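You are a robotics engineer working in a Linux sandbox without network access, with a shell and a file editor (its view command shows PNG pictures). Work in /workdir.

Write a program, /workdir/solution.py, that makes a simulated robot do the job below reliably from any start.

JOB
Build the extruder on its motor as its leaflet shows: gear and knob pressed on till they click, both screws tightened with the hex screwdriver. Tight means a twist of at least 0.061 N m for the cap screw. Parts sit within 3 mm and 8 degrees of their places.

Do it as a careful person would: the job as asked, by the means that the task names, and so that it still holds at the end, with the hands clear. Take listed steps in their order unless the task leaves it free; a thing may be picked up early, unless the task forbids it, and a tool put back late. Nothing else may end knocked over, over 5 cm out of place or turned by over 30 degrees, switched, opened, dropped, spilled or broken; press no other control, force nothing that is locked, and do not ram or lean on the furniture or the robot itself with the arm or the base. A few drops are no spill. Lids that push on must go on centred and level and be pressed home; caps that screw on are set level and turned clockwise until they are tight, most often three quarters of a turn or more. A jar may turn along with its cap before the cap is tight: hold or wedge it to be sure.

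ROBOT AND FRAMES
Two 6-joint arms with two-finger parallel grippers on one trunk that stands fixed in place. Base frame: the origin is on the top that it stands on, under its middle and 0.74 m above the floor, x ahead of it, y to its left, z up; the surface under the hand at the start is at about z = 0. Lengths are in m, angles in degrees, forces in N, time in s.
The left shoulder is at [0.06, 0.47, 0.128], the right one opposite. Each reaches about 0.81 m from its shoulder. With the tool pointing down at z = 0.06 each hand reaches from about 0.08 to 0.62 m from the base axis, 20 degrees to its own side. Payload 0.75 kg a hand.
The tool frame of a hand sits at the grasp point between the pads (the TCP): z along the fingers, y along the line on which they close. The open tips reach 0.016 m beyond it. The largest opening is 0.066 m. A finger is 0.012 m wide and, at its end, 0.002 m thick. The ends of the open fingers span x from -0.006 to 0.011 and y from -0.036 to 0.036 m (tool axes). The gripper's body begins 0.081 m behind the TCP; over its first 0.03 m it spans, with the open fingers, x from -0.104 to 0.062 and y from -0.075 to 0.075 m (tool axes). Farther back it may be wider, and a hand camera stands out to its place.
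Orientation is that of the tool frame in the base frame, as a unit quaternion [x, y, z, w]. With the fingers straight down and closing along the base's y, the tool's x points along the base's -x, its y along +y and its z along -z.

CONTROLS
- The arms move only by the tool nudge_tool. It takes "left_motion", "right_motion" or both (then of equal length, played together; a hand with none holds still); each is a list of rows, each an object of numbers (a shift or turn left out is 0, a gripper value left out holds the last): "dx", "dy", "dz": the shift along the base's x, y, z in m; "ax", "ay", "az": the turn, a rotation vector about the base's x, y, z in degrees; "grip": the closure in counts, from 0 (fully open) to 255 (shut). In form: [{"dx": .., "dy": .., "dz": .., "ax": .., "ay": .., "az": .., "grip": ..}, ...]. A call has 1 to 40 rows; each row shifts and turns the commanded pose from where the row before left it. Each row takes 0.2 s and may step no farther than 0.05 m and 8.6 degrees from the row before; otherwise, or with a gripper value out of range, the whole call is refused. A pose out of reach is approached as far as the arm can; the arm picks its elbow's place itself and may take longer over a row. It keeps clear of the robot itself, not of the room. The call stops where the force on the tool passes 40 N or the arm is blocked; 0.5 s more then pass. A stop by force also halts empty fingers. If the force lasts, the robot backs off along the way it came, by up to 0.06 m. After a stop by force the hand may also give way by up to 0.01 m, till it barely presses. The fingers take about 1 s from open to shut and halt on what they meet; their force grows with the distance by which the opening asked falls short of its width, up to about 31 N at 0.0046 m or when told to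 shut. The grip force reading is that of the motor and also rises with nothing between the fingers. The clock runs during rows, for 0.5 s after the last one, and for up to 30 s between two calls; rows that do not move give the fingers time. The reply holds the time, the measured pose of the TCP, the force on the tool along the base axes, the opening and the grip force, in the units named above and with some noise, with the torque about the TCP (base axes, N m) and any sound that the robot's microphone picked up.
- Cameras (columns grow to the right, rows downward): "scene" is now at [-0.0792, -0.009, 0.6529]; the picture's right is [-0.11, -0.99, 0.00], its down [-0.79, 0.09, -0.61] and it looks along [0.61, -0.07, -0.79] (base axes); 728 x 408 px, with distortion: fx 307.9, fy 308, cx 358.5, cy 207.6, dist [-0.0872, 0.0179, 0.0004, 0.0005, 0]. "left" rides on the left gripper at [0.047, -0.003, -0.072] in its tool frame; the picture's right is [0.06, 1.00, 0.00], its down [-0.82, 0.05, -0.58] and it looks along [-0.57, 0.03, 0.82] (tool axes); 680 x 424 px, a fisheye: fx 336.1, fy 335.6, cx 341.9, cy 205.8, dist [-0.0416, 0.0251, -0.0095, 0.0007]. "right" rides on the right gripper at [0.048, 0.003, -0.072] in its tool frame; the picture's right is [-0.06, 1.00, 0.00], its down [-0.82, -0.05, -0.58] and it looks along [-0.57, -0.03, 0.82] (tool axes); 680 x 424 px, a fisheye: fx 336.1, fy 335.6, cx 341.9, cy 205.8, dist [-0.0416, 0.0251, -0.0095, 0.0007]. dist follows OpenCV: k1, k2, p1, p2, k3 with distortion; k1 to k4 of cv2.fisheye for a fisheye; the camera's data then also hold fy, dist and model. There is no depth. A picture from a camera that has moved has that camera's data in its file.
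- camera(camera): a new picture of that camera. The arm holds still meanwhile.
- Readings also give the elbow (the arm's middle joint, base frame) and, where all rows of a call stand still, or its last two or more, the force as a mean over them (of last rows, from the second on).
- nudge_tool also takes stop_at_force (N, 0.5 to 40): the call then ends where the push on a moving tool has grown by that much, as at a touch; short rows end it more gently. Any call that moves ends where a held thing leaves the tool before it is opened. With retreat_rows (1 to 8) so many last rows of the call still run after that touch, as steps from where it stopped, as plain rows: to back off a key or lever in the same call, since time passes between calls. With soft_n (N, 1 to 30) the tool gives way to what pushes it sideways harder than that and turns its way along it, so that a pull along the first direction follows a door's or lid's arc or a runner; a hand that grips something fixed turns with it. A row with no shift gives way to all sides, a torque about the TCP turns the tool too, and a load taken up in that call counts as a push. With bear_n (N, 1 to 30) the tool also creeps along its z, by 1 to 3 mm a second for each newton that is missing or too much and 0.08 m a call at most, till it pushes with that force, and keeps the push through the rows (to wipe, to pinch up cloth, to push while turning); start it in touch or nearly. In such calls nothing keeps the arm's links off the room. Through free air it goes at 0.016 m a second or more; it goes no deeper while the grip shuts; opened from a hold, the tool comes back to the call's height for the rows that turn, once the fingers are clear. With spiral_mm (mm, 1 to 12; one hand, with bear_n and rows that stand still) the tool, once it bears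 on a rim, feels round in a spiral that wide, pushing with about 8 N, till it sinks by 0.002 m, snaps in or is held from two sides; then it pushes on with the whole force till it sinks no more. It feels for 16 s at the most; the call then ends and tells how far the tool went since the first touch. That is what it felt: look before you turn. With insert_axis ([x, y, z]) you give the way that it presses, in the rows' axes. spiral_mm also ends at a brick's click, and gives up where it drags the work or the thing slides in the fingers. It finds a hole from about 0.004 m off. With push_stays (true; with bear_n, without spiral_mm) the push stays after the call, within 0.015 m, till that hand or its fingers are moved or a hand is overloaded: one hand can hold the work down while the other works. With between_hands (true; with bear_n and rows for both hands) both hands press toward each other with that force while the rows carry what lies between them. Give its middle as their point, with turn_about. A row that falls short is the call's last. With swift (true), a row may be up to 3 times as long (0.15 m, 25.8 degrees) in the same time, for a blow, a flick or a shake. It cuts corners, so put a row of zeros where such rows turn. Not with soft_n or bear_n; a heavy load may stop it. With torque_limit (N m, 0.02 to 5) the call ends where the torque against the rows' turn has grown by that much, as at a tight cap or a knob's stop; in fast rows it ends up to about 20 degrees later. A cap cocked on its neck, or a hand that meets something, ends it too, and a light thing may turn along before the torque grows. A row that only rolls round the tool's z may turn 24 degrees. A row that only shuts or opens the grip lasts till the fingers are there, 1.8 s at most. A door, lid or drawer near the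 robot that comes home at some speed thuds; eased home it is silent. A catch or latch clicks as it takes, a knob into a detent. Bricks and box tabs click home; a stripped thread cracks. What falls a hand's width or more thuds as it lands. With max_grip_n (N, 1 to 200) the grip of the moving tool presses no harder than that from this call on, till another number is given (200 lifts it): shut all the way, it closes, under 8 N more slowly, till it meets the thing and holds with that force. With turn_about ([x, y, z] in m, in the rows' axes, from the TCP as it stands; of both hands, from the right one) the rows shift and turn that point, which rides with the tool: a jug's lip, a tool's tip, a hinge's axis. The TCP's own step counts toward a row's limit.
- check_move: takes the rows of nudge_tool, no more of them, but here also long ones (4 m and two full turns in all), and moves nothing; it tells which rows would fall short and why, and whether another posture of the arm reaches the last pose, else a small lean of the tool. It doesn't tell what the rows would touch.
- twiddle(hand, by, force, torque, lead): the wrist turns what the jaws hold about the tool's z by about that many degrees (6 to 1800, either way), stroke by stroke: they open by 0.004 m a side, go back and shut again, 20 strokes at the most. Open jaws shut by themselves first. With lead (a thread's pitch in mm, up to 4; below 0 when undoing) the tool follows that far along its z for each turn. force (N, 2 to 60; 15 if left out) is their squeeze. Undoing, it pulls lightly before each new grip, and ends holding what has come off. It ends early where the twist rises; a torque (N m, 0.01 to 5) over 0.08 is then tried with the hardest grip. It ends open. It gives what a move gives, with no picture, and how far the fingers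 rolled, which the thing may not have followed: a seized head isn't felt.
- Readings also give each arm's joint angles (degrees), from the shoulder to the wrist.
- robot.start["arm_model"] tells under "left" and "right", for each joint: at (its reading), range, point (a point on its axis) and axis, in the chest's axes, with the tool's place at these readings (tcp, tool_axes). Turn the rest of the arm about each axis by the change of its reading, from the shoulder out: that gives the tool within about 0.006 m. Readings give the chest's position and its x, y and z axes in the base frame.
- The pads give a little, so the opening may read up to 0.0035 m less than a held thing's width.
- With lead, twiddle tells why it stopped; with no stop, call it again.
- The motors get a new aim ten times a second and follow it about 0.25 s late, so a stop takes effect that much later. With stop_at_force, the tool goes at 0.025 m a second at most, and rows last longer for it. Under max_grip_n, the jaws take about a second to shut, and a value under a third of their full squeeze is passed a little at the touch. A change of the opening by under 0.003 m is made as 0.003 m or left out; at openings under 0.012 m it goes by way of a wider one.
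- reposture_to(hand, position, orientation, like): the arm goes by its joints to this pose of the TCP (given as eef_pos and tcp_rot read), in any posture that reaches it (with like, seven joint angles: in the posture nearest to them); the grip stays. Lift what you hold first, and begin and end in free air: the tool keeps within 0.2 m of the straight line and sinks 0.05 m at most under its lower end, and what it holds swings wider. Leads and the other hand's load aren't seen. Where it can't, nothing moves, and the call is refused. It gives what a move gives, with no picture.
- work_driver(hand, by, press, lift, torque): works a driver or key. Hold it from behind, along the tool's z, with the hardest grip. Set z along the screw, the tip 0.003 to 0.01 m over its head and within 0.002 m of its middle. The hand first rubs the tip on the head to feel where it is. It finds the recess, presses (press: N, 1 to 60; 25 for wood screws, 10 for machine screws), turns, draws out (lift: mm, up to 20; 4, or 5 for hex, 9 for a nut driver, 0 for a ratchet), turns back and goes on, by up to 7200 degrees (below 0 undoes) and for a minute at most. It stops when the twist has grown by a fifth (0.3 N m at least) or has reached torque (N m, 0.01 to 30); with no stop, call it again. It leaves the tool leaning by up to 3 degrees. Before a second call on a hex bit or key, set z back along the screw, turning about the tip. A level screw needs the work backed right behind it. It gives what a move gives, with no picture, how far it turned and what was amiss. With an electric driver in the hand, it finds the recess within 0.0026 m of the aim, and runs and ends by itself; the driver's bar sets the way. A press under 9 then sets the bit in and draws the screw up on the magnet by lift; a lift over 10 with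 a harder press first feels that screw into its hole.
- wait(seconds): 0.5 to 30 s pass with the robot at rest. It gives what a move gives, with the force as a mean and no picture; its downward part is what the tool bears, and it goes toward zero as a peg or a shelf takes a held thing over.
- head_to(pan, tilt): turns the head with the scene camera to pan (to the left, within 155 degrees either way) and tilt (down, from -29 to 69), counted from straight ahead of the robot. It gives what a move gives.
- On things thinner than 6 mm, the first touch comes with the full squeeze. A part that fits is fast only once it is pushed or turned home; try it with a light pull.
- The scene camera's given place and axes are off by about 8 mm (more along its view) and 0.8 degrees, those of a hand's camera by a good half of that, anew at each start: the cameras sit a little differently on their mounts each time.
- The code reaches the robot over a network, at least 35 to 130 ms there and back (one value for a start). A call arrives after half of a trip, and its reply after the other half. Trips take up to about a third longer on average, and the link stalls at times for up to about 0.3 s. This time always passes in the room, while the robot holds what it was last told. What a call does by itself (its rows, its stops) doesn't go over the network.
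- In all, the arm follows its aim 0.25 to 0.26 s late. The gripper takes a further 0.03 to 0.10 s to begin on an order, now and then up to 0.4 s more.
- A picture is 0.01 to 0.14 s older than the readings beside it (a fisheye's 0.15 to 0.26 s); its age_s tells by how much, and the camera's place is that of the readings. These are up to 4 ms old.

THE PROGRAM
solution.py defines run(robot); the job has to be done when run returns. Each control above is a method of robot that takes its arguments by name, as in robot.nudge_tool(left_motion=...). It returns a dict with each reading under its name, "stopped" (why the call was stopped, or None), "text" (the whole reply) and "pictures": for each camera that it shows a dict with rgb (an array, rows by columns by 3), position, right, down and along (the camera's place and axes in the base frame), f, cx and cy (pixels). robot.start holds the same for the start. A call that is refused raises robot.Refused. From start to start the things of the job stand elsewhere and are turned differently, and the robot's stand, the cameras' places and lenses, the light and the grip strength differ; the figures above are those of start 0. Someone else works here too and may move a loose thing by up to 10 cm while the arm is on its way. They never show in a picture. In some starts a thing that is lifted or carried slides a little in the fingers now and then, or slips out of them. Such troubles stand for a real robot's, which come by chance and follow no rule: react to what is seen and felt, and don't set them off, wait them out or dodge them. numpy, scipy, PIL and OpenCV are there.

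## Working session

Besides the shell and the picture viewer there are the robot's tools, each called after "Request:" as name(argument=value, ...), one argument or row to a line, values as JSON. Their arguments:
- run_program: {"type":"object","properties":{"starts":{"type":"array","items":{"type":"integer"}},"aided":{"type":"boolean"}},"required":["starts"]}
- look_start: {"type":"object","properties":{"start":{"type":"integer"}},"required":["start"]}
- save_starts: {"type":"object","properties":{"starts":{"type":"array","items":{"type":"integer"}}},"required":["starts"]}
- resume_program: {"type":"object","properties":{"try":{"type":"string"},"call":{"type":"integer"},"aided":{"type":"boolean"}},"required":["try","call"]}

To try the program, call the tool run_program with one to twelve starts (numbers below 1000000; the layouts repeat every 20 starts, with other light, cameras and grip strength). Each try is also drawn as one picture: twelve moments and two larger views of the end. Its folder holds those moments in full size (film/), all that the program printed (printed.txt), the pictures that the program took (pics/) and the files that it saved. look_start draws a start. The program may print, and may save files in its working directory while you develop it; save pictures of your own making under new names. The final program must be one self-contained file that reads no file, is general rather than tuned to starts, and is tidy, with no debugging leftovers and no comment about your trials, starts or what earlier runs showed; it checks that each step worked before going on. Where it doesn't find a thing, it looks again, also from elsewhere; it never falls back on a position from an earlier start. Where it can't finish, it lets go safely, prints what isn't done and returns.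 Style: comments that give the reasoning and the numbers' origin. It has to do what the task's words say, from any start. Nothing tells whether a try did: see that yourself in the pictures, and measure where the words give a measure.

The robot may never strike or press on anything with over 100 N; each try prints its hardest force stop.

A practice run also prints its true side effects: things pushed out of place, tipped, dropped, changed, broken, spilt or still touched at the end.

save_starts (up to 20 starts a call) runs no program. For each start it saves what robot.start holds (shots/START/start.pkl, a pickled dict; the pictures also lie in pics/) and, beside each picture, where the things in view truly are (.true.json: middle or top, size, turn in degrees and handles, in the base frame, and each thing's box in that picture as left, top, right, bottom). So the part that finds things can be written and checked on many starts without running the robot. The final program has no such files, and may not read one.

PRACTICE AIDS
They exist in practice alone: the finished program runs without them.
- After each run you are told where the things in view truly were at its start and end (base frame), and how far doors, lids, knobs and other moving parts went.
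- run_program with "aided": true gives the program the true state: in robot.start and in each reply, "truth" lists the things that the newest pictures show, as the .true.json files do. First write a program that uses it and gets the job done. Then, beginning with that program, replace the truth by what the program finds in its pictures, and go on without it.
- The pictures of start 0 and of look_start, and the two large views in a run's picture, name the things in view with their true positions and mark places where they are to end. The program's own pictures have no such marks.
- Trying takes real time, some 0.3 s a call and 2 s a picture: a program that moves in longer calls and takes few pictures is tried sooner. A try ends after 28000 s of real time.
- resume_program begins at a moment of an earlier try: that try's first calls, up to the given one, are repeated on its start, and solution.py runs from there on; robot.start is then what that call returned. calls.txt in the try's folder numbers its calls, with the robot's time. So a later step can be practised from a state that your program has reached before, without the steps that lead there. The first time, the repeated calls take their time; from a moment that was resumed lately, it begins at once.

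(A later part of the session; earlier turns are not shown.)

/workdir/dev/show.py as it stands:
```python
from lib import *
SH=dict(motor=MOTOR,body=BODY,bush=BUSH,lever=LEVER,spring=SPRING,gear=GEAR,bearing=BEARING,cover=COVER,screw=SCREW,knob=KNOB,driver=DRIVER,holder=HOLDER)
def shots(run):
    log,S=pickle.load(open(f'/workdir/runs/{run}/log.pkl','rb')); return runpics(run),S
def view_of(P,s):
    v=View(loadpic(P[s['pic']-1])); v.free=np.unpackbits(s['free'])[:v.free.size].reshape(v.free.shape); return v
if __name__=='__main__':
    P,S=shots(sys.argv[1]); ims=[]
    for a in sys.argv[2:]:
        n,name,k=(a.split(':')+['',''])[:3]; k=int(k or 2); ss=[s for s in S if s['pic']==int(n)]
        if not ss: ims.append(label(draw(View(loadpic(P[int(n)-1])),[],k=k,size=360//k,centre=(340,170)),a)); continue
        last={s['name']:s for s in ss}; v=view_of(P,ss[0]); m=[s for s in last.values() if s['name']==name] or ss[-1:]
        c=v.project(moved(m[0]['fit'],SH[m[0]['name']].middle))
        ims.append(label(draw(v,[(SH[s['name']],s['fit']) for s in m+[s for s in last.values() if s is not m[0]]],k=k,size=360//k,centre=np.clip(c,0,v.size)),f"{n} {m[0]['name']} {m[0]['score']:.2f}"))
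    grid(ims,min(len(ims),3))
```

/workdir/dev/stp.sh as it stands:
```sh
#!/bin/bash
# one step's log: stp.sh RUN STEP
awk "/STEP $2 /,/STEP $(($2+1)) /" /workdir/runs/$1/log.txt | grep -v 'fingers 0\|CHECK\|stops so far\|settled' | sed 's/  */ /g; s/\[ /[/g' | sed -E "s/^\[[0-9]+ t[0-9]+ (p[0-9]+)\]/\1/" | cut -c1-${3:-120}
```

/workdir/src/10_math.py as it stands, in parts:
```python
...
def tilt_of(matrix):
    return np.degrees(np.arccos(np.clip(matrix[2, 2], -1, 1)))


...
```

Request:
run_program(
  starts=[16,18,40,41,43,47,54,57,66,68,71,73],
)

```text
start 16: the program ran to its end; ended at 1747 s after 1112 calls; force stops 0; side effects: none; picture: runs/038_start16/film.png
truly, at the start (base frame, m): extruder body middle [0.193, 0.199, 0.011], turned 64.0 degrees; pivot bush middle [0.102, 0.271, 0.008], turned 129.0 degrees; tension lever middle [0.324, 0.145, 0.007], turned -144.0 degrees; idler bearing middle [0.429, -0.168, 0.004], turned -120.0 degrees; extruder cover middle [0.311, 0.283, 0.007], turned 143.0 degrees; pressure spring middle [0.307, -0.092, 0.005], turned 48.0 degrees; cap screw middle [0.345, -0.15, 0.022], turned 90.0 degrees; cap screw middle [0.345, -0.184, 0.022], turned 90.0 degrees; drive gear middle [0.433, -0.05, 0.007], turned -95.0 degrees; feed knob middle [0.101, 0.052, 0.007], turned -160.0 degrees; hex screwdriver middle [0.343, -0.231, 0.076], turned -90.0 degrees; spent cartridge middle [0.292, 0.386, 0.028], turned -78.0 degrees; fan hood middle [0.39, 0.48, 0.02], turned -96.0 degrees; spring rest middle [0.245, -0.22, 0.003], turned -90.0 degrees; new cartridge middle [0.261, 0.483, 0.028], turned -155.0 degrees; extruder leaflet middle [0.572, 0.01, 0.133], turned -89.0 degrees
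truly, at the end (base frame, m): extruder body middle [0.29, 0.02, 0.071], turned -90.0 degrees; tension lever middle [0.302, 0.025, 0.073], turned -89.0 degrees; idler bearing middle [0.29, -0.001, 0.075], turned 59.0 degrees; extruder cover middle [0.29, 0.02, 0.089], turned -90.0 degrees; cap screw middle [0.267, -0.003, 0.073], turned 39.0 degrees; cap screw middle [0.266, 0.044, 0.073], turned -172.0 degrees; feed knob middle [0.29, 0.02, 0.095], turned -115.0 degrees; hex screwdriver middle [0.343, -0.228, 0.076], turned -150.0 degrees; spent cartridge middle [0.292, 0.386, 0.028], turned -78.0 degrees; new cartridge middle [0.261, 0.483, 0.028], turned -155.0 degrees; spring rest middle [0.245, -0.22, 0.003], turned -90.0 degrees; fan hood middle [0.39, 0.48, 0.02], turned -96.0 degrees; filter tub middle [0.28, 0.64, 0.033], turned -90.0 degrees
Trying again to tighten a screw: the driver slipped out of the fingers
Built.
sim 1746 s, 1112 calls, 175 pictures, cpu 186 s

start 18: the program ran to its end; ended at 1642 s after 885 calls; force stops 0; side effects: none; picture: runs/038_start18/film.png
truly, at the start (base frame, m): extruder body middle [0.369, 0.111, 0.011], turned -95.0 degrees; pivot bush middle [0.309, 0.108, 0.008], turned -16.0 degrees; tension lever middle [0.197, 0.15, 0.007], turned 2.0 degrees; idler bearing middle [0.228, -0.05, 0.004], turned 166.0 degrees; extruder cover middle [0.398, 0.229, 0.007], turned -175.0 degrees; pressure spring middle [0.219, -0.221, 0.005], turned -10.0 degrees; cap screw middle [0.395, -0.2, 0.022], turned 90.0 degrees; cap screw middle [0.395, -0.234, 0.022], turned 90.0 degrees; drive gear middle [0.078, -0.203, 0.007], turned -59.0 degrees; feed knob middle [0.432, 0.006, 0.007], turned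 -138.0 degrees; spent cartridge middle [0.342, 0.335, 0.028], turned -78.0 degrees; hex screwdriver middle [0.393, -0.281, 0.076], turned -90.0 degrees; spring rest middle [0.295, -0.27, 0.003], turned -90.0 degrees; extruder leaflet middle [0.598, 0.022, 0.133], turned -90.0 degrees; new cartridge middle [0.311, 0.433, 0.028], turned -155.0 degrees; fan hood middle [0.44, 0.43, 0.02], turned -96.0 degrees
truly, at the end (base frame, m): extruder body middle [0.339, -0.031, 0.071], turned -90.0 degrees; tension lever middle [0.354, -0.026, 0.073], turned -90.0 degrees; idler bearing middle [0.341, -0.052, 0.076], turned 17.0 degrees; extruder cover middle [0.471, -0.025, 0.007], turned 1.0 degrees; pressure spring middle [0.344, -0.009, 0.072], turned 90.0 degrees; cap screw middle [0.395, -0.2, 0.022], turned 90.0 degrees; cap screw middle [0.395, -0.234, 0.022], turned 90.0 degrees; drive gear middle [0.34, -0.03, 0.074], turned 49.0 degrees; feed knob middle [0.435, 0.012, 0.007], turned -133.0 degrees; hex screwdriver middle [0.393, -0.281, 0.076], turned -90.0 degrees; spent cartridge middle [0.342, 0.335, 0.028], turned -78.0 degrees; new cartridge middle [0.311, 0.433, 0.028], turned -155.0 degrees; spring rest middle [0.295, -0.27, 0.003], turned -90.0 degrees; fan hood middle [0.44, 0.43, 0.02], turned -96.0 degrees; filter tub middle [0.33, 0.59, 0.033], turned -90.0 degrees
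Trying again to put in the cover: the cover slipped out of the fingers
Giving up at step 8: the cover is nowhere to be seen.
sim 1642 s, 885 calls, 186 pictures, cpu 406 s

start 40: the program ran to its end; ended at 1585 s after 1034 calls; force stops 0; side effects: none; picture: runs/038_start40/film.png
truly, at the start (base frame, m): extruder body middle [0.194, 0.198, 0.011], turned 122.0 degrees; pivot bush middle [0.176, -0.125, 0.008], turned -98.0 degrees; tension lever middle [0.178, -0.06, 0.007], turned 172.0 degrees; idler bearing middle [0.347, -0.175, 0.004], turned 35.0 degrees; extruder cover middle [0.258, 0.056, 0.007], turned -93.0 degrees; pressure spring middle [0.293, -0.184, 0.005], turned 12.0 degrees; cap screw middle [0.345, -0.25, 0.022], turned 90.0 degrees; cap screw middle [0.345, -0.284, 0.022], turned 90.0 degrees; drive gear middle [0.194, 0.001, 0.007], turned -158.0 degrees; feed knob middle [0.307, -0.401, 0.007], turned 174.0 degrees; hex screwdriver middle [0.343, -0.331, 0.076], turned -90.0 degrees; extruder leaflet middle [0.508, 0.002, 0.133], turned -94.0 degrees; spent cartridge middle [0.292, 0.285, 0.028], turned -78.0 degrees; spring rest middle [0.245, -0.32, 0.003], turned -90.0 degrees; fan hood middle [0.39, 0.38, 0.02], turned -96.0 degrees; new cartridge middle [0.261, 0.383, 0.028], turned -155.0 degrees
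truly, at the end (base frame, m): extruder body middle [0.29, -0.08, 0.071], turned -90.0 degrees; pivot bush middle [0.314, -0.104, 0.074], turned -141.0 degrees; tension lever middle [0.303, -0.075, 0.073], turned -88.0 degrees; idler bearing middle [0.29, -0.101, 0.075], turned 96.0 degrees; extruder cover middle [0.29, -0.08, 0.089], turned -90.0 degrees; pressure spring middle [0.295, -0.059, 0.072], turned 90.0 degrees; cap screw middle [0.267, -0.104, 0.073], turned 54.0 degrees; cap screw middle [0.267, -0.057, 0.073], turned -82.0 degrees; drive gear middle [0.29, -0.08, 0.074], turned 142.0 degrees; feed knob middle [0.29, -0.08, 0.095], turned -97.0 degrees; hex screwdriver middle [0.344, -0.331, 0.076], turned -150.0 degrees; new cartridge middle [0.261, 0.383, 0.028], turned -155.0 degrees; spent cartridge middle [0.292, 0.285, 0.028], turned -78.0 degrees; spring rest middle [0.245, -0.32, 0.003], turned -90.0 degrees; fan hood middle [0.39, 0.38, 0.02], turned -96.0 degrees; filter tub middle [0.28, 0.54, 0.033], turned -90.0 degrees
Trying again to put in the spring: the spring is not where it was
Trying again to tighten a screw: the driver slipped out of the fingers
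Built.
sim 1585 s, 1034 calls, 163 pictures, cpu 159 s

start 41: the program ran to its end; ended at 1549 s after 996 calls; force stops 0; side effects: ex rest was pushed out of place; picture: runs/038_start41/film.png
truly, at the start (base frame, m): extruder body middle [0.41, 0.085, 0.011], turned 72.0 degrees; pivot bush middle [0.303, -0.2, 0.008], turned -126.0 degrees; tension lever middle [0.491, 0.241, 0.007], turned 89.0 degrees; idler bearing middle [0.397, -0.172, 0.004], turned 57.0 degrees; extruder cover middle [0.108, 0.062, 0.007], turned 148.0 degrees; pressure spring middle [0.346, -0.383, 0.005], turned 66.0 degrees; cap screw middle [0.395, -0.25, 0.022], turned 90.0 degrees; cap screw middle [0.395, -0.284, 0.022], turned 90.0 degrees; drive gear middle [0.479, -0.006, 0.007], turned 169.0 degrees; feed knob middle [0.453, -0.207, 0.007], turned -131.0 degrees; spent cartridge middle [0.342, 0.286, 0.028], turned -78.0 degrees; hex screwdriver middle [0.393, -0.331, 0.076], turned -90.0 degrees; extruder leaflet middle [0.618, -0.042, 0.133], turned -92.0 degrees; new cartridge middle [0.311, 0.383, 0.028], turned -155.0 degrees; spring rest middle [0.295, -0.32, 0.003], turned -90.0 degrees; fan hood middle [0.44, 0.38, 0.02], turned -96.0 degrees
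truly, at the end (base frame, m): extruder body middle [0.34, -0.079, 0.071], turned -90.0 degrees; pivot bush middle [0.364, -0.104, 0.074], turned -96.0 degrees; tension lever middle [0.353, -0.075, 0.073], turned -89.0 degrees; idler bearing middle [0.34, -0.101, 0.075], turned 40.0 degrees; extruder cover middle [0.341, -0.08, 0.089], turned -90.0 degrees; pressure spring middle [0.345, -0.059, 0.071], turned -90.0 degrees; cap screw middle [0.317, -0.103, 0.073], turned 77.0 degrees; cap screw middle [0.317, -0.056, 0.073], turned -151.0 degrees; drive gear middle [0.34, -0.08, 0.074], turned 87.0 degrees; feed knob middle [0.34, -0.08, 0.095], turned 170.0 degrees; hex screwdriver middle [0.397, -0.329, 0.076], turned -151.0 degrees; new cartridge middle [0.311, 0.383, 0.028], turned -155.0 degrees; spent cartridge middle [0.342, 0.286, 0.028], turned -78.0 degrees; fan hood middle [0.44, 0.38, 0.02], turned -96.0 degrees; filter tub middle [0.33, 0.54, 0.033], turned -90.0 degrees; spring rest middle [0.471, -0.463, 0.003], turned -141.0 degrees
Trying again to put in the gear: the gear is not where it was
Trying again to tighten a screw: the driver slipped out of the fingers
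Built.
sim 1549 s, 996 calls, 167 pictures, cpu 138 s

start 43: the program ran to its end; ended at 1735 s after 1110 calls; force stops 0; side effects: none; picture: runs/038_start43/film.png
truly, at the start (base frame, m): extruder body middle [0.446, 0.071, 0.011], turned 121.0 degrees; pivot bush middle [0.457, -0.104, 0.008], turned 7.0 degrees; tension lever middle [0.358, 0.242, 0.007], turned -79.0 degrees; idler bearing middle [0.459, -0.162, 0.004], turned 175.0 degrees; extruder cover middle [0.451, 0.371, 0.007], turned -153.0 degrees; pressure spring middle [0.376, 0.172, 0.005], turned -122.0 degrees; cap screw middle [0.395, -0.1, 0.022], turned 90.0 degrees; cap screw middle [0.395, -0.134, 0.022], turned 90.0 degrees; drive gear middle [0.448, 0.198, 0.007], turned -102.0 degrees; feed knob middle [0.275, -0.116, 0.007], turned -11.0 degrees; spent cartridge middle [0.342, 0.435, 0.028], turned -78.0 degrees; new cartridge middle [0.311, 0.533, 0.028], turned -155.0 degrees; fan hood middle [0.44, 0.53, 0.02], turned -96.0 degrees; extruder leaflet middle [0.611, 0.076, 0.133], turned -92.0 degrees; hex screwdriver middle [0.393, -0.181, 0.076], turned -90.0 degrees; ring gear middle [0.355, -0.735, 0.01], turned -87.0 degrees
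truly, at the end (base frame, m): extruder body middle [0.34, 0.07, 0.071], turned -89.0 degrees; tension lever middle [0.353, 0.075, 0.073], turned -90.0 degrees; idler bearing middle [0.34, 0.049, 0.075], turned -28.0 degrees; extruder cover middle [0.34, 0.069, 0.089], turned -89.0 degrees; cap screw middle [0.317, 0.047, 0.073], turned -166.0 degrees; cap screw middle [0.317, 0.094, 0.073], turned -175.0 degrees; feed knob middle [0.34, 0.07, 0.095], turned 63.0 degrees; hex screwdriver middle [0.394, -0.18, 0.076], turned -90.0 degrees; spent cartridge middle [0.342, 0.435, 0.028], turned -78.0 degrees; spring rest middle [0.295, -0.17, 0.003], turned -90.0 degrees; new cartridge middle [0.311, 0.533, 0.028], turned -155.0 degrees; fan hood middle [0.44, 0.53, 0.02], turned -96.0 degrees
Trying again to put in the body: the body is not where it was
Trying again to tighten a screw: the driver slipped out of the fingers
Trying again to tighten a screw: the screw binds before its head is down
Built.
sim 1735 s, 1110 calls, 167 pictures, cpu 176 s

start 47: the program ran to its end; ended at 1636 s after 1078 calls; force stops 0; side effects: none; picture: runs/038_start47/film.png
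truly, at the start (base frame, m): extruder body middle [0.338, 0.132, 0.011], turned 120.0 degrees; pivot bush middle [0.188, -0.122, 0.008], turned -179.0 degrees; tension lever middle [0.219, 0.036, 0.007], turned -18.0 degrees; idler bearing middle [0.231, -0.338, 0.004], turned -80.0 degrees; extruder cover middle [0.27, -0.17, 0.007], turned -101.0 degrees; pressure spring middle [0.48, -0.107, 0.005], turned 105.0 degrees; cap screw middle [0.395, -0.25, 0.022], turned 90.0 degrees; cap screw middle [0.395, -0.284, 0.022], turned 90.0 degrees; drive gear middle [0.463, -0.142, 0.007], turned -4.0 degrees; feed knob middle [0.342, -0.374, 0.007], turned 103.0 degrees; hex screwdriver middle [0.393, -0.331, 0.076], turned -90.0 degrees; spent cartridge middle [0.342, 0.285, 0.028], turned -78.0 degrees; extruder leaflet middle [0.621, -0.063, 0.133], turned -91.0 degrees; spring rest middle [0.295, -0.32, 0.003], turned -90.0 degrees; new cartridge middle [0.311, 0.383, 0.028], turned -155.0 degrees; fan hood middle [0.44, 0.38, 0.02], turned -96.0 degrees
truly, at the end (base frame, m): extruder body middle [0.34, -0.08, 0.071], turned -90.0 degrees; pivot bush middle [0.364, -0.104, 0.074], turned 175.0 degrees; tension lever middle [0.354, -0.076, 0.073], turned -91.0 degrees; idler bearing middle [0.341, -0.101, 0.075], turned 11.0 degrees; extruder cover middle [0.341, -0.081, 0.089], turned -90.0 degrees; pressure spring middle [0.345, -0.059, 0.072], turned -90.0 degrees; cap screw middle [0.317, -0.103, 0.073], turned 72.0 degrees; cap screw middle [0.317, -0.057, 0.073], turned -72.0 degrees; drive gear middle [0.34, -0.08, 0.074], turned -85.0 degrees; feed knob middle [0.34, -0.08, 0.095], turned -152.0 degrees; hex screwdriver middle [0.394, -0.33,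 0.076], turned -150.0 degrees; new cartridge middle [0.311, 0.383, 0.028], turned -155.0 degrees; spent cartridge middle [0.342, 0.285, 0.028], turned -78.0 degrees; spring rest middle [0.295, -0.32, 0.003], turned -90.0 degrees; fan hood middle [0.44, 0.38, 0.02], turned -96.0 degrees; filter tub middle [0.33, 0.54, 0.033], turned -90.0 degrees
Trying again to tighten a screw: the driver slipped out of the fingers
Built.
sim 1636 s, 1078 calls, 159 pictures, cpu 146 s

start 54: the program ran to its end; ended at 1688 s after 1083 calls; force stops 0; side effects: none; picture: runs/038_start54/film.png
truly, at the start (base frame, m): extruder body middle [0.111, -0.047, 0.011], turned 175.0 degrees; pivot bush middle [0.168, -0.043, 0.008], turned -167.0 degrees; tension lever middle [0.366, 0.018, 0.007], turned -56.0 degrees; idler bearing middle [0.399, -0.238, 0.004], turned 71.0 degrees; extruder cover middle [0.3, 0.117, 0.007], turned -80.0 degrees; pressure spring middle [0.416, -0.114, 0.005], turned 3.0 degrees; cap screw middle [0.345, -0.3, 0.022], turned 90.0 degrees; cap screw middle [0.345, -0.334, 0.022], turned 90.0 degrees; drive gear middle [0.271, -0.252, 0.007], turned 74.0 degrees; feed knob middle [0.112, -0.281, 0.007], turned -35.0 degrees; hex screwdriver middle [0.343, -0.381, 0.076], turned -90.0 degrees; spring rest middle [0.245, -0.37, 0.003], turned -90.0 degrees; spent cartridge middle [0.292, 0.235, 0.028], turned -78.0 degrees; extruder leaflet middle [0.567, -0.076, 0.133], turned -90.0 degrees; new cartridge middle [0.261, 0.333, 0.028], turned -155.0 degrees; fan hood middle [0.39, 0.33, 0.02], turned -96.0 degrees
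truly, at the end (base frame, m): extruder body middle [0.29, -0.131, 0.071], turned -90.0 degrees; tension lever middle [0.303, -0.126, 0.073], turned -89.0 degrees; idler bearing middle [0.289, -0.152, 0.075], turned 91.0 degrees; extruder cover middle [0.291, -0.131, 0.089], turned -90.0 degrees; pressure spring middle [0.294, -0.109, 0.071], turned -89.0 degrees; cap screw middle [0.267, -0.153, 0.073], turned 82.0 degrees; cap screw middle [0.267, -0.107, 0.073], turned -71.0 degrees; feed knob middle [0.29, -0.13, 0.095], turned -95.0 degrees; hex screwdriver middle [0.343, -0.379, 0.076], turned -90.0 degrees; new cartridge middle [0.261, 0.333, 0.028], turned -155.0 degrees; spent cartridge middle [0.292, 0.235, 0.028], turned -78.0 degrees; spring rest middle [0.245, -0.37, 0.003], turned -90.0 degrees; filter tub middle [0.28, 0.49, 0.033], turned -90.0 degrees; fan hood middle [0.39, 0.33, 0.02], turned -96.0 degrees; fume filter leaflet middle [0.559, 0.49, 0.133], turned -90.0 degrees
Trying again to tighten a screw: the driver slipped out of the fingers
Built.
sim 1688 s, 1083 calls, 169 pictures, cpu 174 s

start 57: the program ran to its end; ended at 1553 s after 1003 calls; force stops 0; side effects: none; picture: runs/038_start57/film.png
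truly, at the start (base frame, m): extruder body middle [0.318, 0.055, 0.011], turned -11.0 degrees; pivot bush middle [0.414, -0.203, 0.008], turned 170.0 degrees; tension lever middle [0.098, 0.054, 0.007], turned 69.0 degrees; idler bearing middle [0.252, -0.248, 0.004], turned -175.0 degrees; extruder cover middle [0.161, -0.124, 0.007], turned 27.0 degrees; pressure spring middle [0.183, -0.189, 0.005], turned 71.0 degrees; cap screw middle [0.345, -0.25, 0.022], turned 90.0 degrees; cap screw middle [0.345, -0.284, 0.022], turned 90.0 degrees; drive gear middle [0.364, -0.077, 0.007], turned -120.0 degrees; feed knob middle [0.23, -0.2, 0.007], turned 71.0 degrees; hex screwdriver middle [0.343, -0.331, 0.076], turned -90.0 degrees; spring rest middle [0.245, -0.32, 0.003], turned -90.0 degrees; extruder leaflet middle [0.555, -0.076, 0.133], turned -90.0 degrees; spent cartridge middle [0.292, 0.285, 0.028], turned -78.0 degrees; new cartridge middle [0.261, 0.383, 0.028], turned -155.0 degrees; fan hood middle [0.39, 0.38, 0.02], turned -96.0 degrees
truly, at the end (base frame, m): extruder body middle [0.29, -0.08, 0.071], turned -91.0 degrees; pivot bush middle [0.314, -0.103, 0.074], turned 124.0 degrees; tension lever middle [0.303, -0.075, 0.073], turned -89.0 degrees; idler bearing middle [0.29, -0.101, 0.075], turned -158.0 degrees; extruder cover middle [0.291, -0.08, 0.089], turned -90.0 degrees; pressure spring middle [0.295, -0.058, 0.071], turned 89.0 degrees; cap screw middle [0.267, -0.103, 0.073], turned 92.0 degrees; cap screw middle [0.267, -0.057, 0.073], turned 118.0 degrees; feed knob middle [0.29, -0.08, 0.095], turned -18.0 degrees; hex screwdriver middle [0.342, -0.331, 0.076], turned -90.0 degrees; new cartridge middle [0.261, 0.383,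 0.028], turned -155.0 degrees; spent cartridge middle [0.292, 0.285, 0.028], turned -78.0 degrees; spring rest middle [0.245, -0.32, 0.003], turned -90.0 degrees; fan hood middle [0.39, 0.38, 0.02], turned -96.0 degrees; filter tub middle [0.28, 0.54, 0.033], turned -90.0 degrees
Trying again to tighten a screw: the driver slipped out of the fingers
Built.
sim 1553 s, 1003 calls, 164 pictures, cpu 196 s

start 66: the program ran to its end; ended at 1864 s after 1184 calls; force stops 0; side effects: none; picture: runs/038_start66/film.png
truly, at the start (base frame, m): extruder body middle [0.271, 0.151, 0.011], turned -93.0 degrees; pivot bush middle [0.21, -0.183, 0.008], turned -41.0 degrees; tension lever middle [0.137, 0.203, 0.007], turned 122.0 degrees; idler bearing middle [0.363, -0.08, 0.004], turned -64.0 degrees; extruder cover middle [0.468, 0.233, 0.007], turned 152.0 degrees; pressure spring middle [0.379, 0.034, 0.005], turned -168.0 degrees; cap screw middle [0.345, -0.15, 0.022], turned 90.0 degrees; cap screw middle [0.345, -0.184, 0.022], turned 90.0 degrees; drive gear middle [0.238, 0.009, 0.007], turned 7.0 degrees; feed knob middle [0.181, -0.059, 0.007], turned -99.0 degrees; hex screwdriver middle [0.343, -0.231, 0.076], turned -90.0 degrees; extruder leaflet middle [0.538, -0.104, 0.133], turned -92.0 degrees; spring rest middle [0.245, -0.22, 0.003], turned -90.0 degrees; spent cartridge middle [0.292, 0.385, 0.028], turned -78.0 degrees; new cartridge middle [0.261, 0.483, 0.028], turned -155.0 degrees; fan hood middle [0.39, 0.48, 0.02], turned -96.0 degrees
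truly, at the end (base frame, m): extruder body middle [0.29, 0.02, 0.071], turned -90.0 degrees; tension lever middle [0.303, 0.025, 0.073], turned -89.0 degrees; idler bearing middle [0.291, -0.001, 0.075], turned -17.0 degrees; extruder cover middle [0.291, 0.02, 0.089], turned -90.0 degrees; cap screw middle [0.267, -0.004, 0.073], turned 135.0 degrees; cap screw middle [0.267, 0.043, 0.073], turned -138.0 degrees; feed knob middle [0.29, 0.02, 0.095], turned -72.0 degrees; hex screwdriver middle [0.343, -0.232, 0.076], turned 30.0 degrees; spent cartridge middle [0.292, 0.385, 0.028], turned -78.0 degrees; new cartridge middle [0.261, 0.483, 0.028], turned -155.0 degrees; spring rest middle [0.245, -0.22, 0.003], turned -90.0 degrees; fan hood middle [0.39, 0.48, 0.02], turned -96.0 degrees; filter tub middle [0.28, 0.64, 0.033], turned -90.0 degrees
Trying again to put in the body: the body is not where it was
Trying again to tighten a screw: the driver slipped out of the fingers
Built.
sim 1864 s, 1184 calls, 176 pictures, cpu 244 s

start 68: the program ran to its end; ended at 2098 s after 1328 calls; force stops 0; side effects: none; picture: runs/038_start68/film.png
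truly, at the start (base frame, m): extruder body middle [0.218, 0.022, 0.011], turned -35.0 degrees; pivot bush middle [0.405, 0.287, 0.008], turned -161.0 degrees; tension lever middle [0.322, 0.117, 0.007], turned 80.0 degrees; idler bearing middle [0.379, 0.143, 0.004], turned 75.0 degrees; extruder cover middle [0.42, -0.107, 0.007], turned -138.0 degrees; pressure spring middle [0.444, 0.005, 0.005], turned 142.0 degrees; cap screw middle [0.395, -0.2, 0.022], turned 90.0 degrees; cap screw middle [0.395, -0.234, 0.022], turned 90.0 degrees; drive gear middle [0.32, -0.368, 0.007], turned 82.0 degrees; feed knob middle [0.386, 0.051, 0.007], turned -10.0 degrees; hex screwdriver middle [0.393, -0.281, 0.076], turned -90.0 degrees; spring rest middle [0.295, -0.27, 0.003], turned -90.0 degrees; extruder leaflet middle [0.582, -0.021, 0.133], turned -91.0 degrees; spent cartridge middle [0.342, 0.335, 0.028], turned -78.0 degrees
truly, at the end (base frame, m): extruder body middle [0.34, -0.03, 0.071], turned -91.0 degrees; tension lever middle [0.354, -0.026, 0.073], turned -90.0 degrees; idler bearing middle [0.34, -0.051, 0.075], turned 109.0 degrees; extruder cover middle [0.341, -0.03, 0.089], turned -90.0 degrees; cap screw middle [0.317, -0.053, 0.073], turned 59.0 degrees; cap screw middle [0.317, -0.007, 0.073], turned 171.0 degrees; feed knob middle [0.34, -0.03, 0.095], turned 51.0 degrees; hex screwdriver middle [0.394, -0.28, 0.076], turned 150.0 degrees; spent cartridge middle [0.342, 0.335, 0.028], turned -78.0 degrees; new cartridge middle [0.311, 0.433, 0.028], turned -155.0 degrees; spring rest middle [0.295, -0.27, 0.003], turned -90.0 degrees; fan hood middle [0.44, 0.43, 0.02], turned -96.0 degrees; filter tub middle [0.33, 0.59, 0.033], turned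 -90.0 degrees
Trying again to tighten a screw: the driver slipped out of the fingers
Built.
sim 2098 s, 1328 calls, 179 pictures, cpu 210 s

start 71: the program ran to its end; ended at 1706 s after 1103 calls; force stops 0; side effects: none; picture: runs/038_start71/film.png
truly, at the start (base frame, m): extruder body middle [0.169, -0.063, 0.011], turned -103.0 degrees; pivot bush middle [0.343, -0.123, 0.008], turned -158.0 degrees; tension lever middle [0.139, 0.142, 0.007], turned -79.0 degrees; idler bearing middle [0.283, -0.082, 0.004], turned 89.0 degrees; extruder cover middle [0.276, 0.179, 0.007], turned -6.0 degrees; pressure spring middle [0.17, -0.149, 0.005], turned -116.0 degrees; cap screw middle [0.345, -0.15, 0.022], turned 90.0 degrees; cap screw middle [0.345, -0.184, 0.022], turned 90.0 degrees; drive gear middle [0.22, -0.138, 0.007], turned 159.0 degrees; feed knob middle [0.393, 0.058, 0.007], turned -149.0 degrees; hex screwdriver middle [0.343, -0.231, 0.076], turned -90.0 degrees; extruder leaflet middle [0.55, 0.101, 0.133], turned -86.0 degrees; spring rest middle [0.245, -0.22, 0.003], turned -90.0 degrees; spent cartridge middle [0.292, 0.386, 0.028], turned -78.0 degrees; fan hood middle [0.39, 0.48, 0.02], turned -96.0 degrees; new cartridge middle [0.261, 0.483, 0.028], turned -155.0 degrees
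truly, at the end (base frame, m): extruder body middle [0.29, 0.02, 0.071], turned -90.0 degrees; tension lever middle [0.303, 0.024, 0.073], turned -89.0 degrees; idler bearing middle [0.29, -0.002, 0.075], turned 90.0 degrees; extruder cover middle [0.291, 0.02, 0.089], turned -90.0 degrees; cap screw middle [0.267, -0.003, 0.073], turned 36.0 degrees; cap screw middle [0.266, 0.044, 0.073], turned 168.0 degrees; feed knob middle [0.29, 0.02, 0.095], turned -29.0 degrees; hex screwdriver middle [0.348, -0.23, 0.076], turned 90.0 degrees; spent cartridge middle [0.292, 0.386, 0.028], turned -78.0 degrees; new cartridge middle [0.261, 0.483, 0.028], turned -155.0 degrees; spring rest middle [0.245, -0.22, 0.003], turned -90.0 degrees; fan hood middle [0.39, 0.48, 0.02], turned -96.0 degrees; filter tub middle [0.28, 0.64, 0.033], turned -90.0 degrees
Trying again to tighten a screw: the driver slipped out of the fingers
Built.
sim 1706 s, 1103 calls, 177 pictures, cpu 250 s

start 73: the program ran to its end; ended at 1519 s after 960 calls; force stops 0; side effects: none; picture: runs/038_start73/film.png
truly, at the start (base frame, m): extruder body middle [0.415, 0.221, 0.011], turned -111.0 degrees; pivot bush middle [0.39, 0.021, 0.008], turned -99.0 degrees; tension lever middle [0.31, 0.159, 0.007], turned 73.0 degrees; idler bearing middle [0.217, 0.122, 0.004], turned 2.0 degrees; extruder cover middle [0.224, -0.055, 0.007], turned 63.0 degrees; pressure spring middle [0.401, -0.137, 0.005], turned 77.0 degrees; cap screw middle [0.395, -0.2, 0.022], turned 90.0 degrees; cap screw middle [0.395, -0.234, 0.022], turned 90.0 degrees; drive gear middle [0.423, -0.032, 0.007], turned -5.0 degrees; feed knob middle [0.212, -0.292, 0.007], turned 123.0 degrees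; hex screwdriver middle [0.393, -0.281, 0.076], turned -90.0 degrees; spring rest middle [0.295, -0.27, 0.003], turned -90.0 degrees; spent cartridge middle [0.342, 0.336, 0.028], turned -78.0 degrees; extruder leaflet middle [0.607, -0.077, 0.133], turned -94.0 degrees; new cartridge middle [0.311, 0.433, 0.028], turned -155.0 degrees; fan hood middle [0.44, 0.43, 0.02], turned -96.0 degrees
truly, at the end (base frame, m): extruder body middle [0.34, -0.03, 0.071], turned -90.0 degrees; tension lever middle [0.354, -0.025, 0.073], turned -91.0 degrees; idler bearing middle [0.341, -0.051, 0.075], turned 62.0 degrees; extruder cover middle [0.34, -0.031, 0.089], turned -90.0 degrees; cap screw middle [0.317, -0.053, 0.073], turned 66.0 degrees; cap screw middle [0.317, -0.006, 0.073], turned -110.0 degrees; feed knob middle [0.34, -0.03, 0.095], turned 124.0 degrees; hex screwdriver middle [0.395, -0.281, 0.076], turned -91.0 degrees; spent cartridge middle [0.342, 0.336, 0.028], turned -78.0 degrees; new cartridge middle [0.311, 0.433, 0.028], turned -155.0 degrees; spring rest middle [0.295, -0.292, 0.003], turned -93.0 degrees; fan hood middle [0.44, 0.43, 0.02], turned -96.0 degrees; filter tub middle [0.33, 0.59, 0.033], turned -90.0 degrees
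Trying again to tighten a screw: the driver slipped out of the fingers
Built.
sim 1519 s, 960 calls, 159 pictures, cpu 157 s
```

```bash
cd /workdir; dev/stp.sh 038_start18 8 130 | grep -v 'see \(motor\|holder\)' | head -70; cat src/55_chart.py
```

```text
p65 STEP 8 put in the cover
p67 see cover 0.81 352 m 0.58 [2.7 -2.05 0.58 0.13 0.03 -85.32] 1.0s
p67 lead cover (0, 0, 0) 0.81 0.82
p67 see cover 0.81 352 m 0.58 [0.01 0.01 0.59 0.12 -0.05 0. ] 0.2s
p67 PLAN cover left 2.87 best put 0.68 lean 12.00 tilt 0.02
p68 see cover 0.77 255 m 0.19 [0.34 0.38 -0.17 0.09 0.02 0.02] 0.1s
p69 see cover 0.78 250 m -0.23 [-0.03 0.04 -0.16 0.1 -0.01 -0.02] 0.1s
p70 see cover 0.74 243 m -0.68 [-0.06 -0.04 -0.14 0.04 -0.06 0.01] 0.1s
p70 took cover [0.13 0.16 0.75 -0.35 -0.03 -0.39] width 28.80
p71 see cover 0.62 237 m 0.00 [0.39 0.38 -0.13 0.17 -0.06 -1.27] 0.1s
p71 see cover 0.62 237 m 0.00 [0.39 0.38 -0.15 0.19 0.02 -1.29] 0.3s
p71 see cover 0.62 236 m 0.00 [0.39 0.38 -0.15 0.18 0. -1.32] 2.6s
p71 held [0.17 0.15 -3.94 -0.05 0.07 0.75] 28.80
p71 ! nudge_tool stopped in row 23 (left hand): the held thing left the tool; the commanded pose is now the measured one | stopped
p71 SETBACK put in the cover the cover slipped out of the fingers
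p73 see cover 0.58 328 m -0.23 [-4.87 -26.98 -20.16 0.02 0.03 114.51] 1.2s
p73 lead cover (0, 0, 0) 0.58 0.34
p73 see cover 0.58 364 m -0.30 [-7.61 -24.77 -10.88 -0.06 -0.29 -65.48] 1.2s
p73 lead cover (0, 192.6, 0) 0.58 0.33
p76 see cover 0.01 305 m -0.47 [-0.87 0.44 -12.5 -0. 0.01 -178.61] 1.4s
p76 lead cover (0, 0, 0) 0.01 0.15
p76 see cover 0.02 289 m -0.46 [-6.49 0.11 -11.22 -0.1 0.02 172.76] 1.4s
p76 lead cover (0, 192.6, 0) 0.02 0.15
p76 see cover 0.01 318 m -0.62 [-22.07 -9.07 -13.6 -0.06 -0. -174.79] 1.5s
p76 lead cover (0, 0, 0) 0.01 0.13
p76 see cover 0.15 266 m -0.79 [-16.75 -8.15 -10.6 0.05 -0.01 -90.4 ] 1.6s
p76 lead cover (0, 192.6, 0) 0.15 0.08
p77 see cover 0.04 344 m -0.71 [11.92 41.8 -2.04 0.04 0.05 -129.97] 1.4s
p77 lead cover (0, 0, 0) 0.04 0.01
p77 see cover 0.02 364 m -0.59 [6.1 52.28 -7.25 1.04 -0.69 39.35] 1.2s
p77 lead cover (0, 192.6, 0) 0.02 0.03
p79 see cover 0.30 335 m 0.63 [6.86 -9.27 18.62 0.09 -0. 104.97] 1.0s
p79 lead cover (0, 0, 0) 0.30 0.77
p79 see cover 0.48 378 m 0.67 [4.17 -26.44 0.52 -3.11 0.2 3.09] 1.1s
p79 lead cover (0, 192.6, 0) 0.48 0.85
p81 see cover 0.26 287 m 0.18 [49.75 55.16 9.09 0.25 0.04 -175.34] 1.4s
p81 lead cover (0, 0, 0) 0.26 0.55
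p81 see cover 0.22 341 m 0.17 [50.38 54.79 0.34 0.19 0.09 -175.86] 1.4s
p81 lead cover (0, 192.6, 0) 0.22 0.54
p81 see cover 0.16 344 m 0.34 [6.54 35.7 -8.73 0. -0.02 -77.89] 1.1s
p81 lead cover (0, 0, 0) 0.16 0.61
p81 see cover 0.24 375 m 0.60 [-24.5 16.07 17.89 0.53 -4.21 115.43] 1.1s
p81 lead cover (0, 192.6, 0) 0.24 0.65
p83 see cover 0.26 332 m 0.36 [15.61 20.32 13.91 0. 0.03 -90.47] 1.1s
p83 lead cover (0, 0, 0) 0.26 0.57
p83 see cover 0.24 301 m 0.55 [6.13 20.2 17.81 -0.35 0.71 179.23] 1.0s
p83 lead cover (0, 192.6, 0) 0.24 0.62
p84 see cover 0.31 352 m -0.78 [34.35 -1.71 -10.6 -0.05 0.04 89.6 ] 1.3s
p84 lead cover (0, 0, 0) 0.31 0.01
p84 see cover 0.46 315 m -0.83 [11.37 -1.62 -13.54 -0.56 0.66 -0.87] 1.2s
p84 lead cover (0, 192.6, 0) 0.46 0.00
p85 see cover 0.31 344 m -0.05 [13.17 -8.52 -24.49 -0.02 0.08 -0.2 ] 0.9s
p85 lead cover (0, 0, 0) 0.31 0.43
p85 see cover 0.27 340 m 0.07 [-9.44 -21.85 -4.15 -0.66 4.31 -0.69] 0.4s
p85 lead cover (0, 192.6, 0) 0.27 0.50
p87 see cover 0.20 245 m 0.44 [-7.56 -1.5 10.88 0. 0.01 -0.33] 1.4s
p87 lead cover (0, 0, 0) 0.20 0.77
p87 see cover 0.25 188 m 0.40 [-7.08 -1.19 -0.29 0.05 -0.02 -90.34] 1.5s
p87 lead cover (0, 192.6, 0) 0.25 0.75
p87 see cover 0.01 333 m -0.42 [-28.27 4.11 -11.14 0.01 0.03 38.02] 1.5s
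p87 lead cover (0, 0, 0) 0.01 0.26
p87 see cover 0.00 321 m -0.14 [-40.53 1.3 -14.31 -0.25 0.03 136.61] 1.4s
p87 lead cover (0, 192.6, 0) 0.00 0.40
p88 see cover 0.04 298 m -0.05 [-5.8 -7.73 1.23 -0.01 0. -91.74] 0.5s
p88 lead cover (0, 0, 0) 0.04 0.41
p88 see cover 0.03 262 m -0.02 [-4.52 -7.6 -13.16 -0.02 -0.08 82.22] 1.2s
p88 lead cover (0, 192.6, 0) 0.03 0.45
p88 see cover 0.00 323 m -0.37 [-38.7 8.1 -14.1 0. 0.03 -46.43] 1.2s
p88 lead cover (0, 0, 0) 0.00 0.26
p88 see cover 0.01 315 m -0.41 [-34.35 0.53 -16.14 0.01 0.02 -97.22] 1.1s


# ---------------------------------------------------------------------------------------------
# The table from above: where things of a colour may lie, and what stands in the way
# ---------------------------------------------------------------------------------------------

CELL = 2.0
CELLS = np.stack(np.meshgrid(np.arange(0, 780, CELL), np.arange(-640, 640, CELL), [4.0], indexing='ij'), -1)[:, :, 0]
LEVELS = np.arange(20, 281, 20)      # obstacles are stacked up from slabs that end at these heights


def disc(diameter):
    return cv2.getStructuringElement(cv2.MORPH_ELLIPSE, (int(diameter / CELL) | 1,) * 2)


def areas(mask):
    """For each cell, the area of the blob that it belongs to."""
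    _, labels, stats, _ = cv2.connectedComponentsWithStats(np.uint8(mask))
    return stats[labels, cv2.CC_STAT_AREA] * CELL ** 2 * (labels > 0)


class Chart:
    """A picture laid flat on the table, with the things that are already known left out."""

    def __init__(self, view, known, longest=50):
        into = inverse(view.camera.at)
        pixels, covered = np.float32(view.project(moved(into, CELLS))), np.zeros_like(view.free)
        for thing in known:
            covered |= view.silhouette(thing.shape, into @ thing.at)
        covered = cv2.dilate(cv2.remap(covered, pixels, None, cv2.INTER_NEAREST), disc(10)) > 0
        shown, tint = view.shows(pixels) & ~covered, cv2.remap(view.tint(), pixels, None, cv2.INTER_LINEAR)
        self.view, self.tint = view, tint * shown[..., None]
        # The bearing is as grey as the table, but its narrow bright and dark rings show in any shadow.
        high, low = (cv2.morphologyEx(tint[..., 2].copy(), kind, disc(10)) for kind in (cv2.MORPH_CLOSE, cv2.MORPH_OPEN))
        self.ringed = np.clip(4 * (high - low) - 0.2, 0, 1) * shown * (length(tint[..., :2]) < 0.2)
        # Yellow tape runs along the table, farther than the longest yellow thing that may lie there.
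        # What is between its colour and the table's is plain.
        tape = cv2.morphologyEx(np.uint8(likeness(self.tint, YELLOW) > -0.5), cv2.MORPH_OPEN, np.ones((int(longest / CELL), 1), np.uint8))
        self.tape, self.paint = CELLS[tape > 0][:, :2], np.median(tint[tape > 0], axis=0) if tape.any() else np.array(YELLOW)
        unexplained = self.tint - self.painted(self.tint) * cv2.dilate(tape, np.ones((41, 7), np.uint8))[..., None]
        colourful, bright = length(unexplained[..., :2]) > 0.17, unexplained[..., 2]
        self.tint = self.tint * (colourful | (bright > 0.08) | (bright < -0.22))[..., None]
        # Shadows are up to a third darker than the table.
        self.filled = ndimage.binary_fill_holes(cv2.morphologyEx(np.uint8(colourful | (bright > 0.13) | (bright < -0.42)), cv2.MORPH_CLOSE, disc(10)))
        self.filled = cv2.morphologyEx(np.uint8(self.filled & ~covered), cv2.MORPH_OPEN, disc(7))
        self.bulk = areas(cv2.morphologyEx(self.filled, cv2.MORPH_OPEN, disc(26)))

    def painted(self, tint):
        """The mixtures of tape and table that come nearest to these tints."""
        return self.paint * np.clip(tint @ self.paint / (self.paint @ self.paint), 0, 1.5)[..., None]

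    def taped(self, spot):
        """Which pixels of the picture show nothing but tape and table, if the tape runs by that spot."""
        tint = self.view.tint()
        return (length((tint - self.painted(tint))[..., :2]) < 0.1) & np.any(length(self.tape - spot) < 25)

    def spots(self, thing):
        """The places that have a blob of the thing's colour and size, the likeliest first.
        A loose part lies by itself, and not on anything as big as a leaflet."""
        like = self.ringed if thing.shape is BEARING else (likeness(self.tint, thing.colour) + 1) / 2
        around = like
        if thing.shape.radius < 60:
            like = like * (self.bulk < 30000)
            around = np.maximum(like, 0.5 * np.float32(self.filled))
        inner, outer = (int(side / CELL) | 1 for side in (1.2 * thing.shape.radius, 2.8 * thing.shape.radius + 6))
        ring = (cv2.blur(around, (outer, outer)) * outer ** 2 - cv2.blur(around, (inner, inner)) * inner ** 2) / (outer ** 2 - inner ** 2)
        # Far to the sides lie the next kits and the parked hands, so blobs there come last.
        response, spots = (cv2.blur(like, (inner, inner)) - 2 * ring) / (1 + (length(CELLS - (250, 0, 0)) / 460) ** 6), []
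        while response.max() > 0.05 and len(spots) < 10:
            near = length(CELLS - CELLS[np.unravel_index(response.argmax(), response.shape)]) / (thing.shape.radius + 6)
            spots.append(np.average(CELLS[near < 1], axis=0, weights=like[near < 1])[:2])
            response[near < 1.4] = 0
        return spots

    def distances(self):
        """For each level, how far each cell is from anything that high. No small part is over 20 mm
        high, nothing of the next kit over 60 mm, and the leaflets lean back by 1 in 2."""
        behind = np.zeros(self.bulk.shape)
        for row in range(1, len(behind)):
            behind[row] = (behind[row - 1] + CELL) * (self.bulk[row] > 30000) if row * CELL < 300 else \
                np.where((self.bulk[row] > 30000) | (behind[row - 1] > 20), behind[row - 1] + CELL, 0)
        heights = np.maximum(np.maximum(20 * self.filled, 60 * ((self.bulk > 0) & (self.bulk < 30000))), 2 * behind)
        spans = lambda mask: CELL * cv2.distanceTransform(np.uint8(mask), cv2.DIST_L2, 5)
        return np.stack([spans(heights <= level - 20) - spans(heights > level - 20) for level in LEVELS], -1)
```

```bash
cd /workdir/dev; python3 show.py 038_start18 73:cover:1 79:cover:1 81:cover:1 2>&1; cp a.png b.png; python3 - <<'E'
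from show import *
P,S=shots('038_start18')
im=cv2.imread(P[71]); print(P[71]); im=cv2.resize(im[30:330,150:570],None,fx=1080/420,fy=1080/420,interpolation=cv2.INTER_CUBIC)[:460]
cv2.imwrite('a.png',np.vstack([cv2.imread('b.png'),im]))
for s in S:
    if s['name']=='cover' and s['pic']>71 and s['score']>0.45: print(s['pic'],round(s['score'],2),(s['camera']@s['fit'])[:3,3],round(tilt_of(s['camera']@s['fit'])))
E
```

```text
/workdir/runs/038_start18/pics/430_scene.png
73 0.58 [321.25 426.72 -20.16] 0
73 0.58 [320.02 428.93  -0.35] 168
79 0.48 [477.28 -31.91  11.05] 167
84 0.46 [321.88 546.02  -3.01] 167
123 0.51 [320.21 431.3  -16.25] 0
123 0.55 [320.   431.14  -2.69] 168
128 0.57 [321.64 428.03 -19.79] 0
128 0.58 [320.45 429.59  -8.39] 166
134 0.47 [476.15 -28.79  12.13] 167
183 0.53 [321.32 429.67 -16.97] 0
183 0.57 [320.81 429.65  -3.33] 168
```

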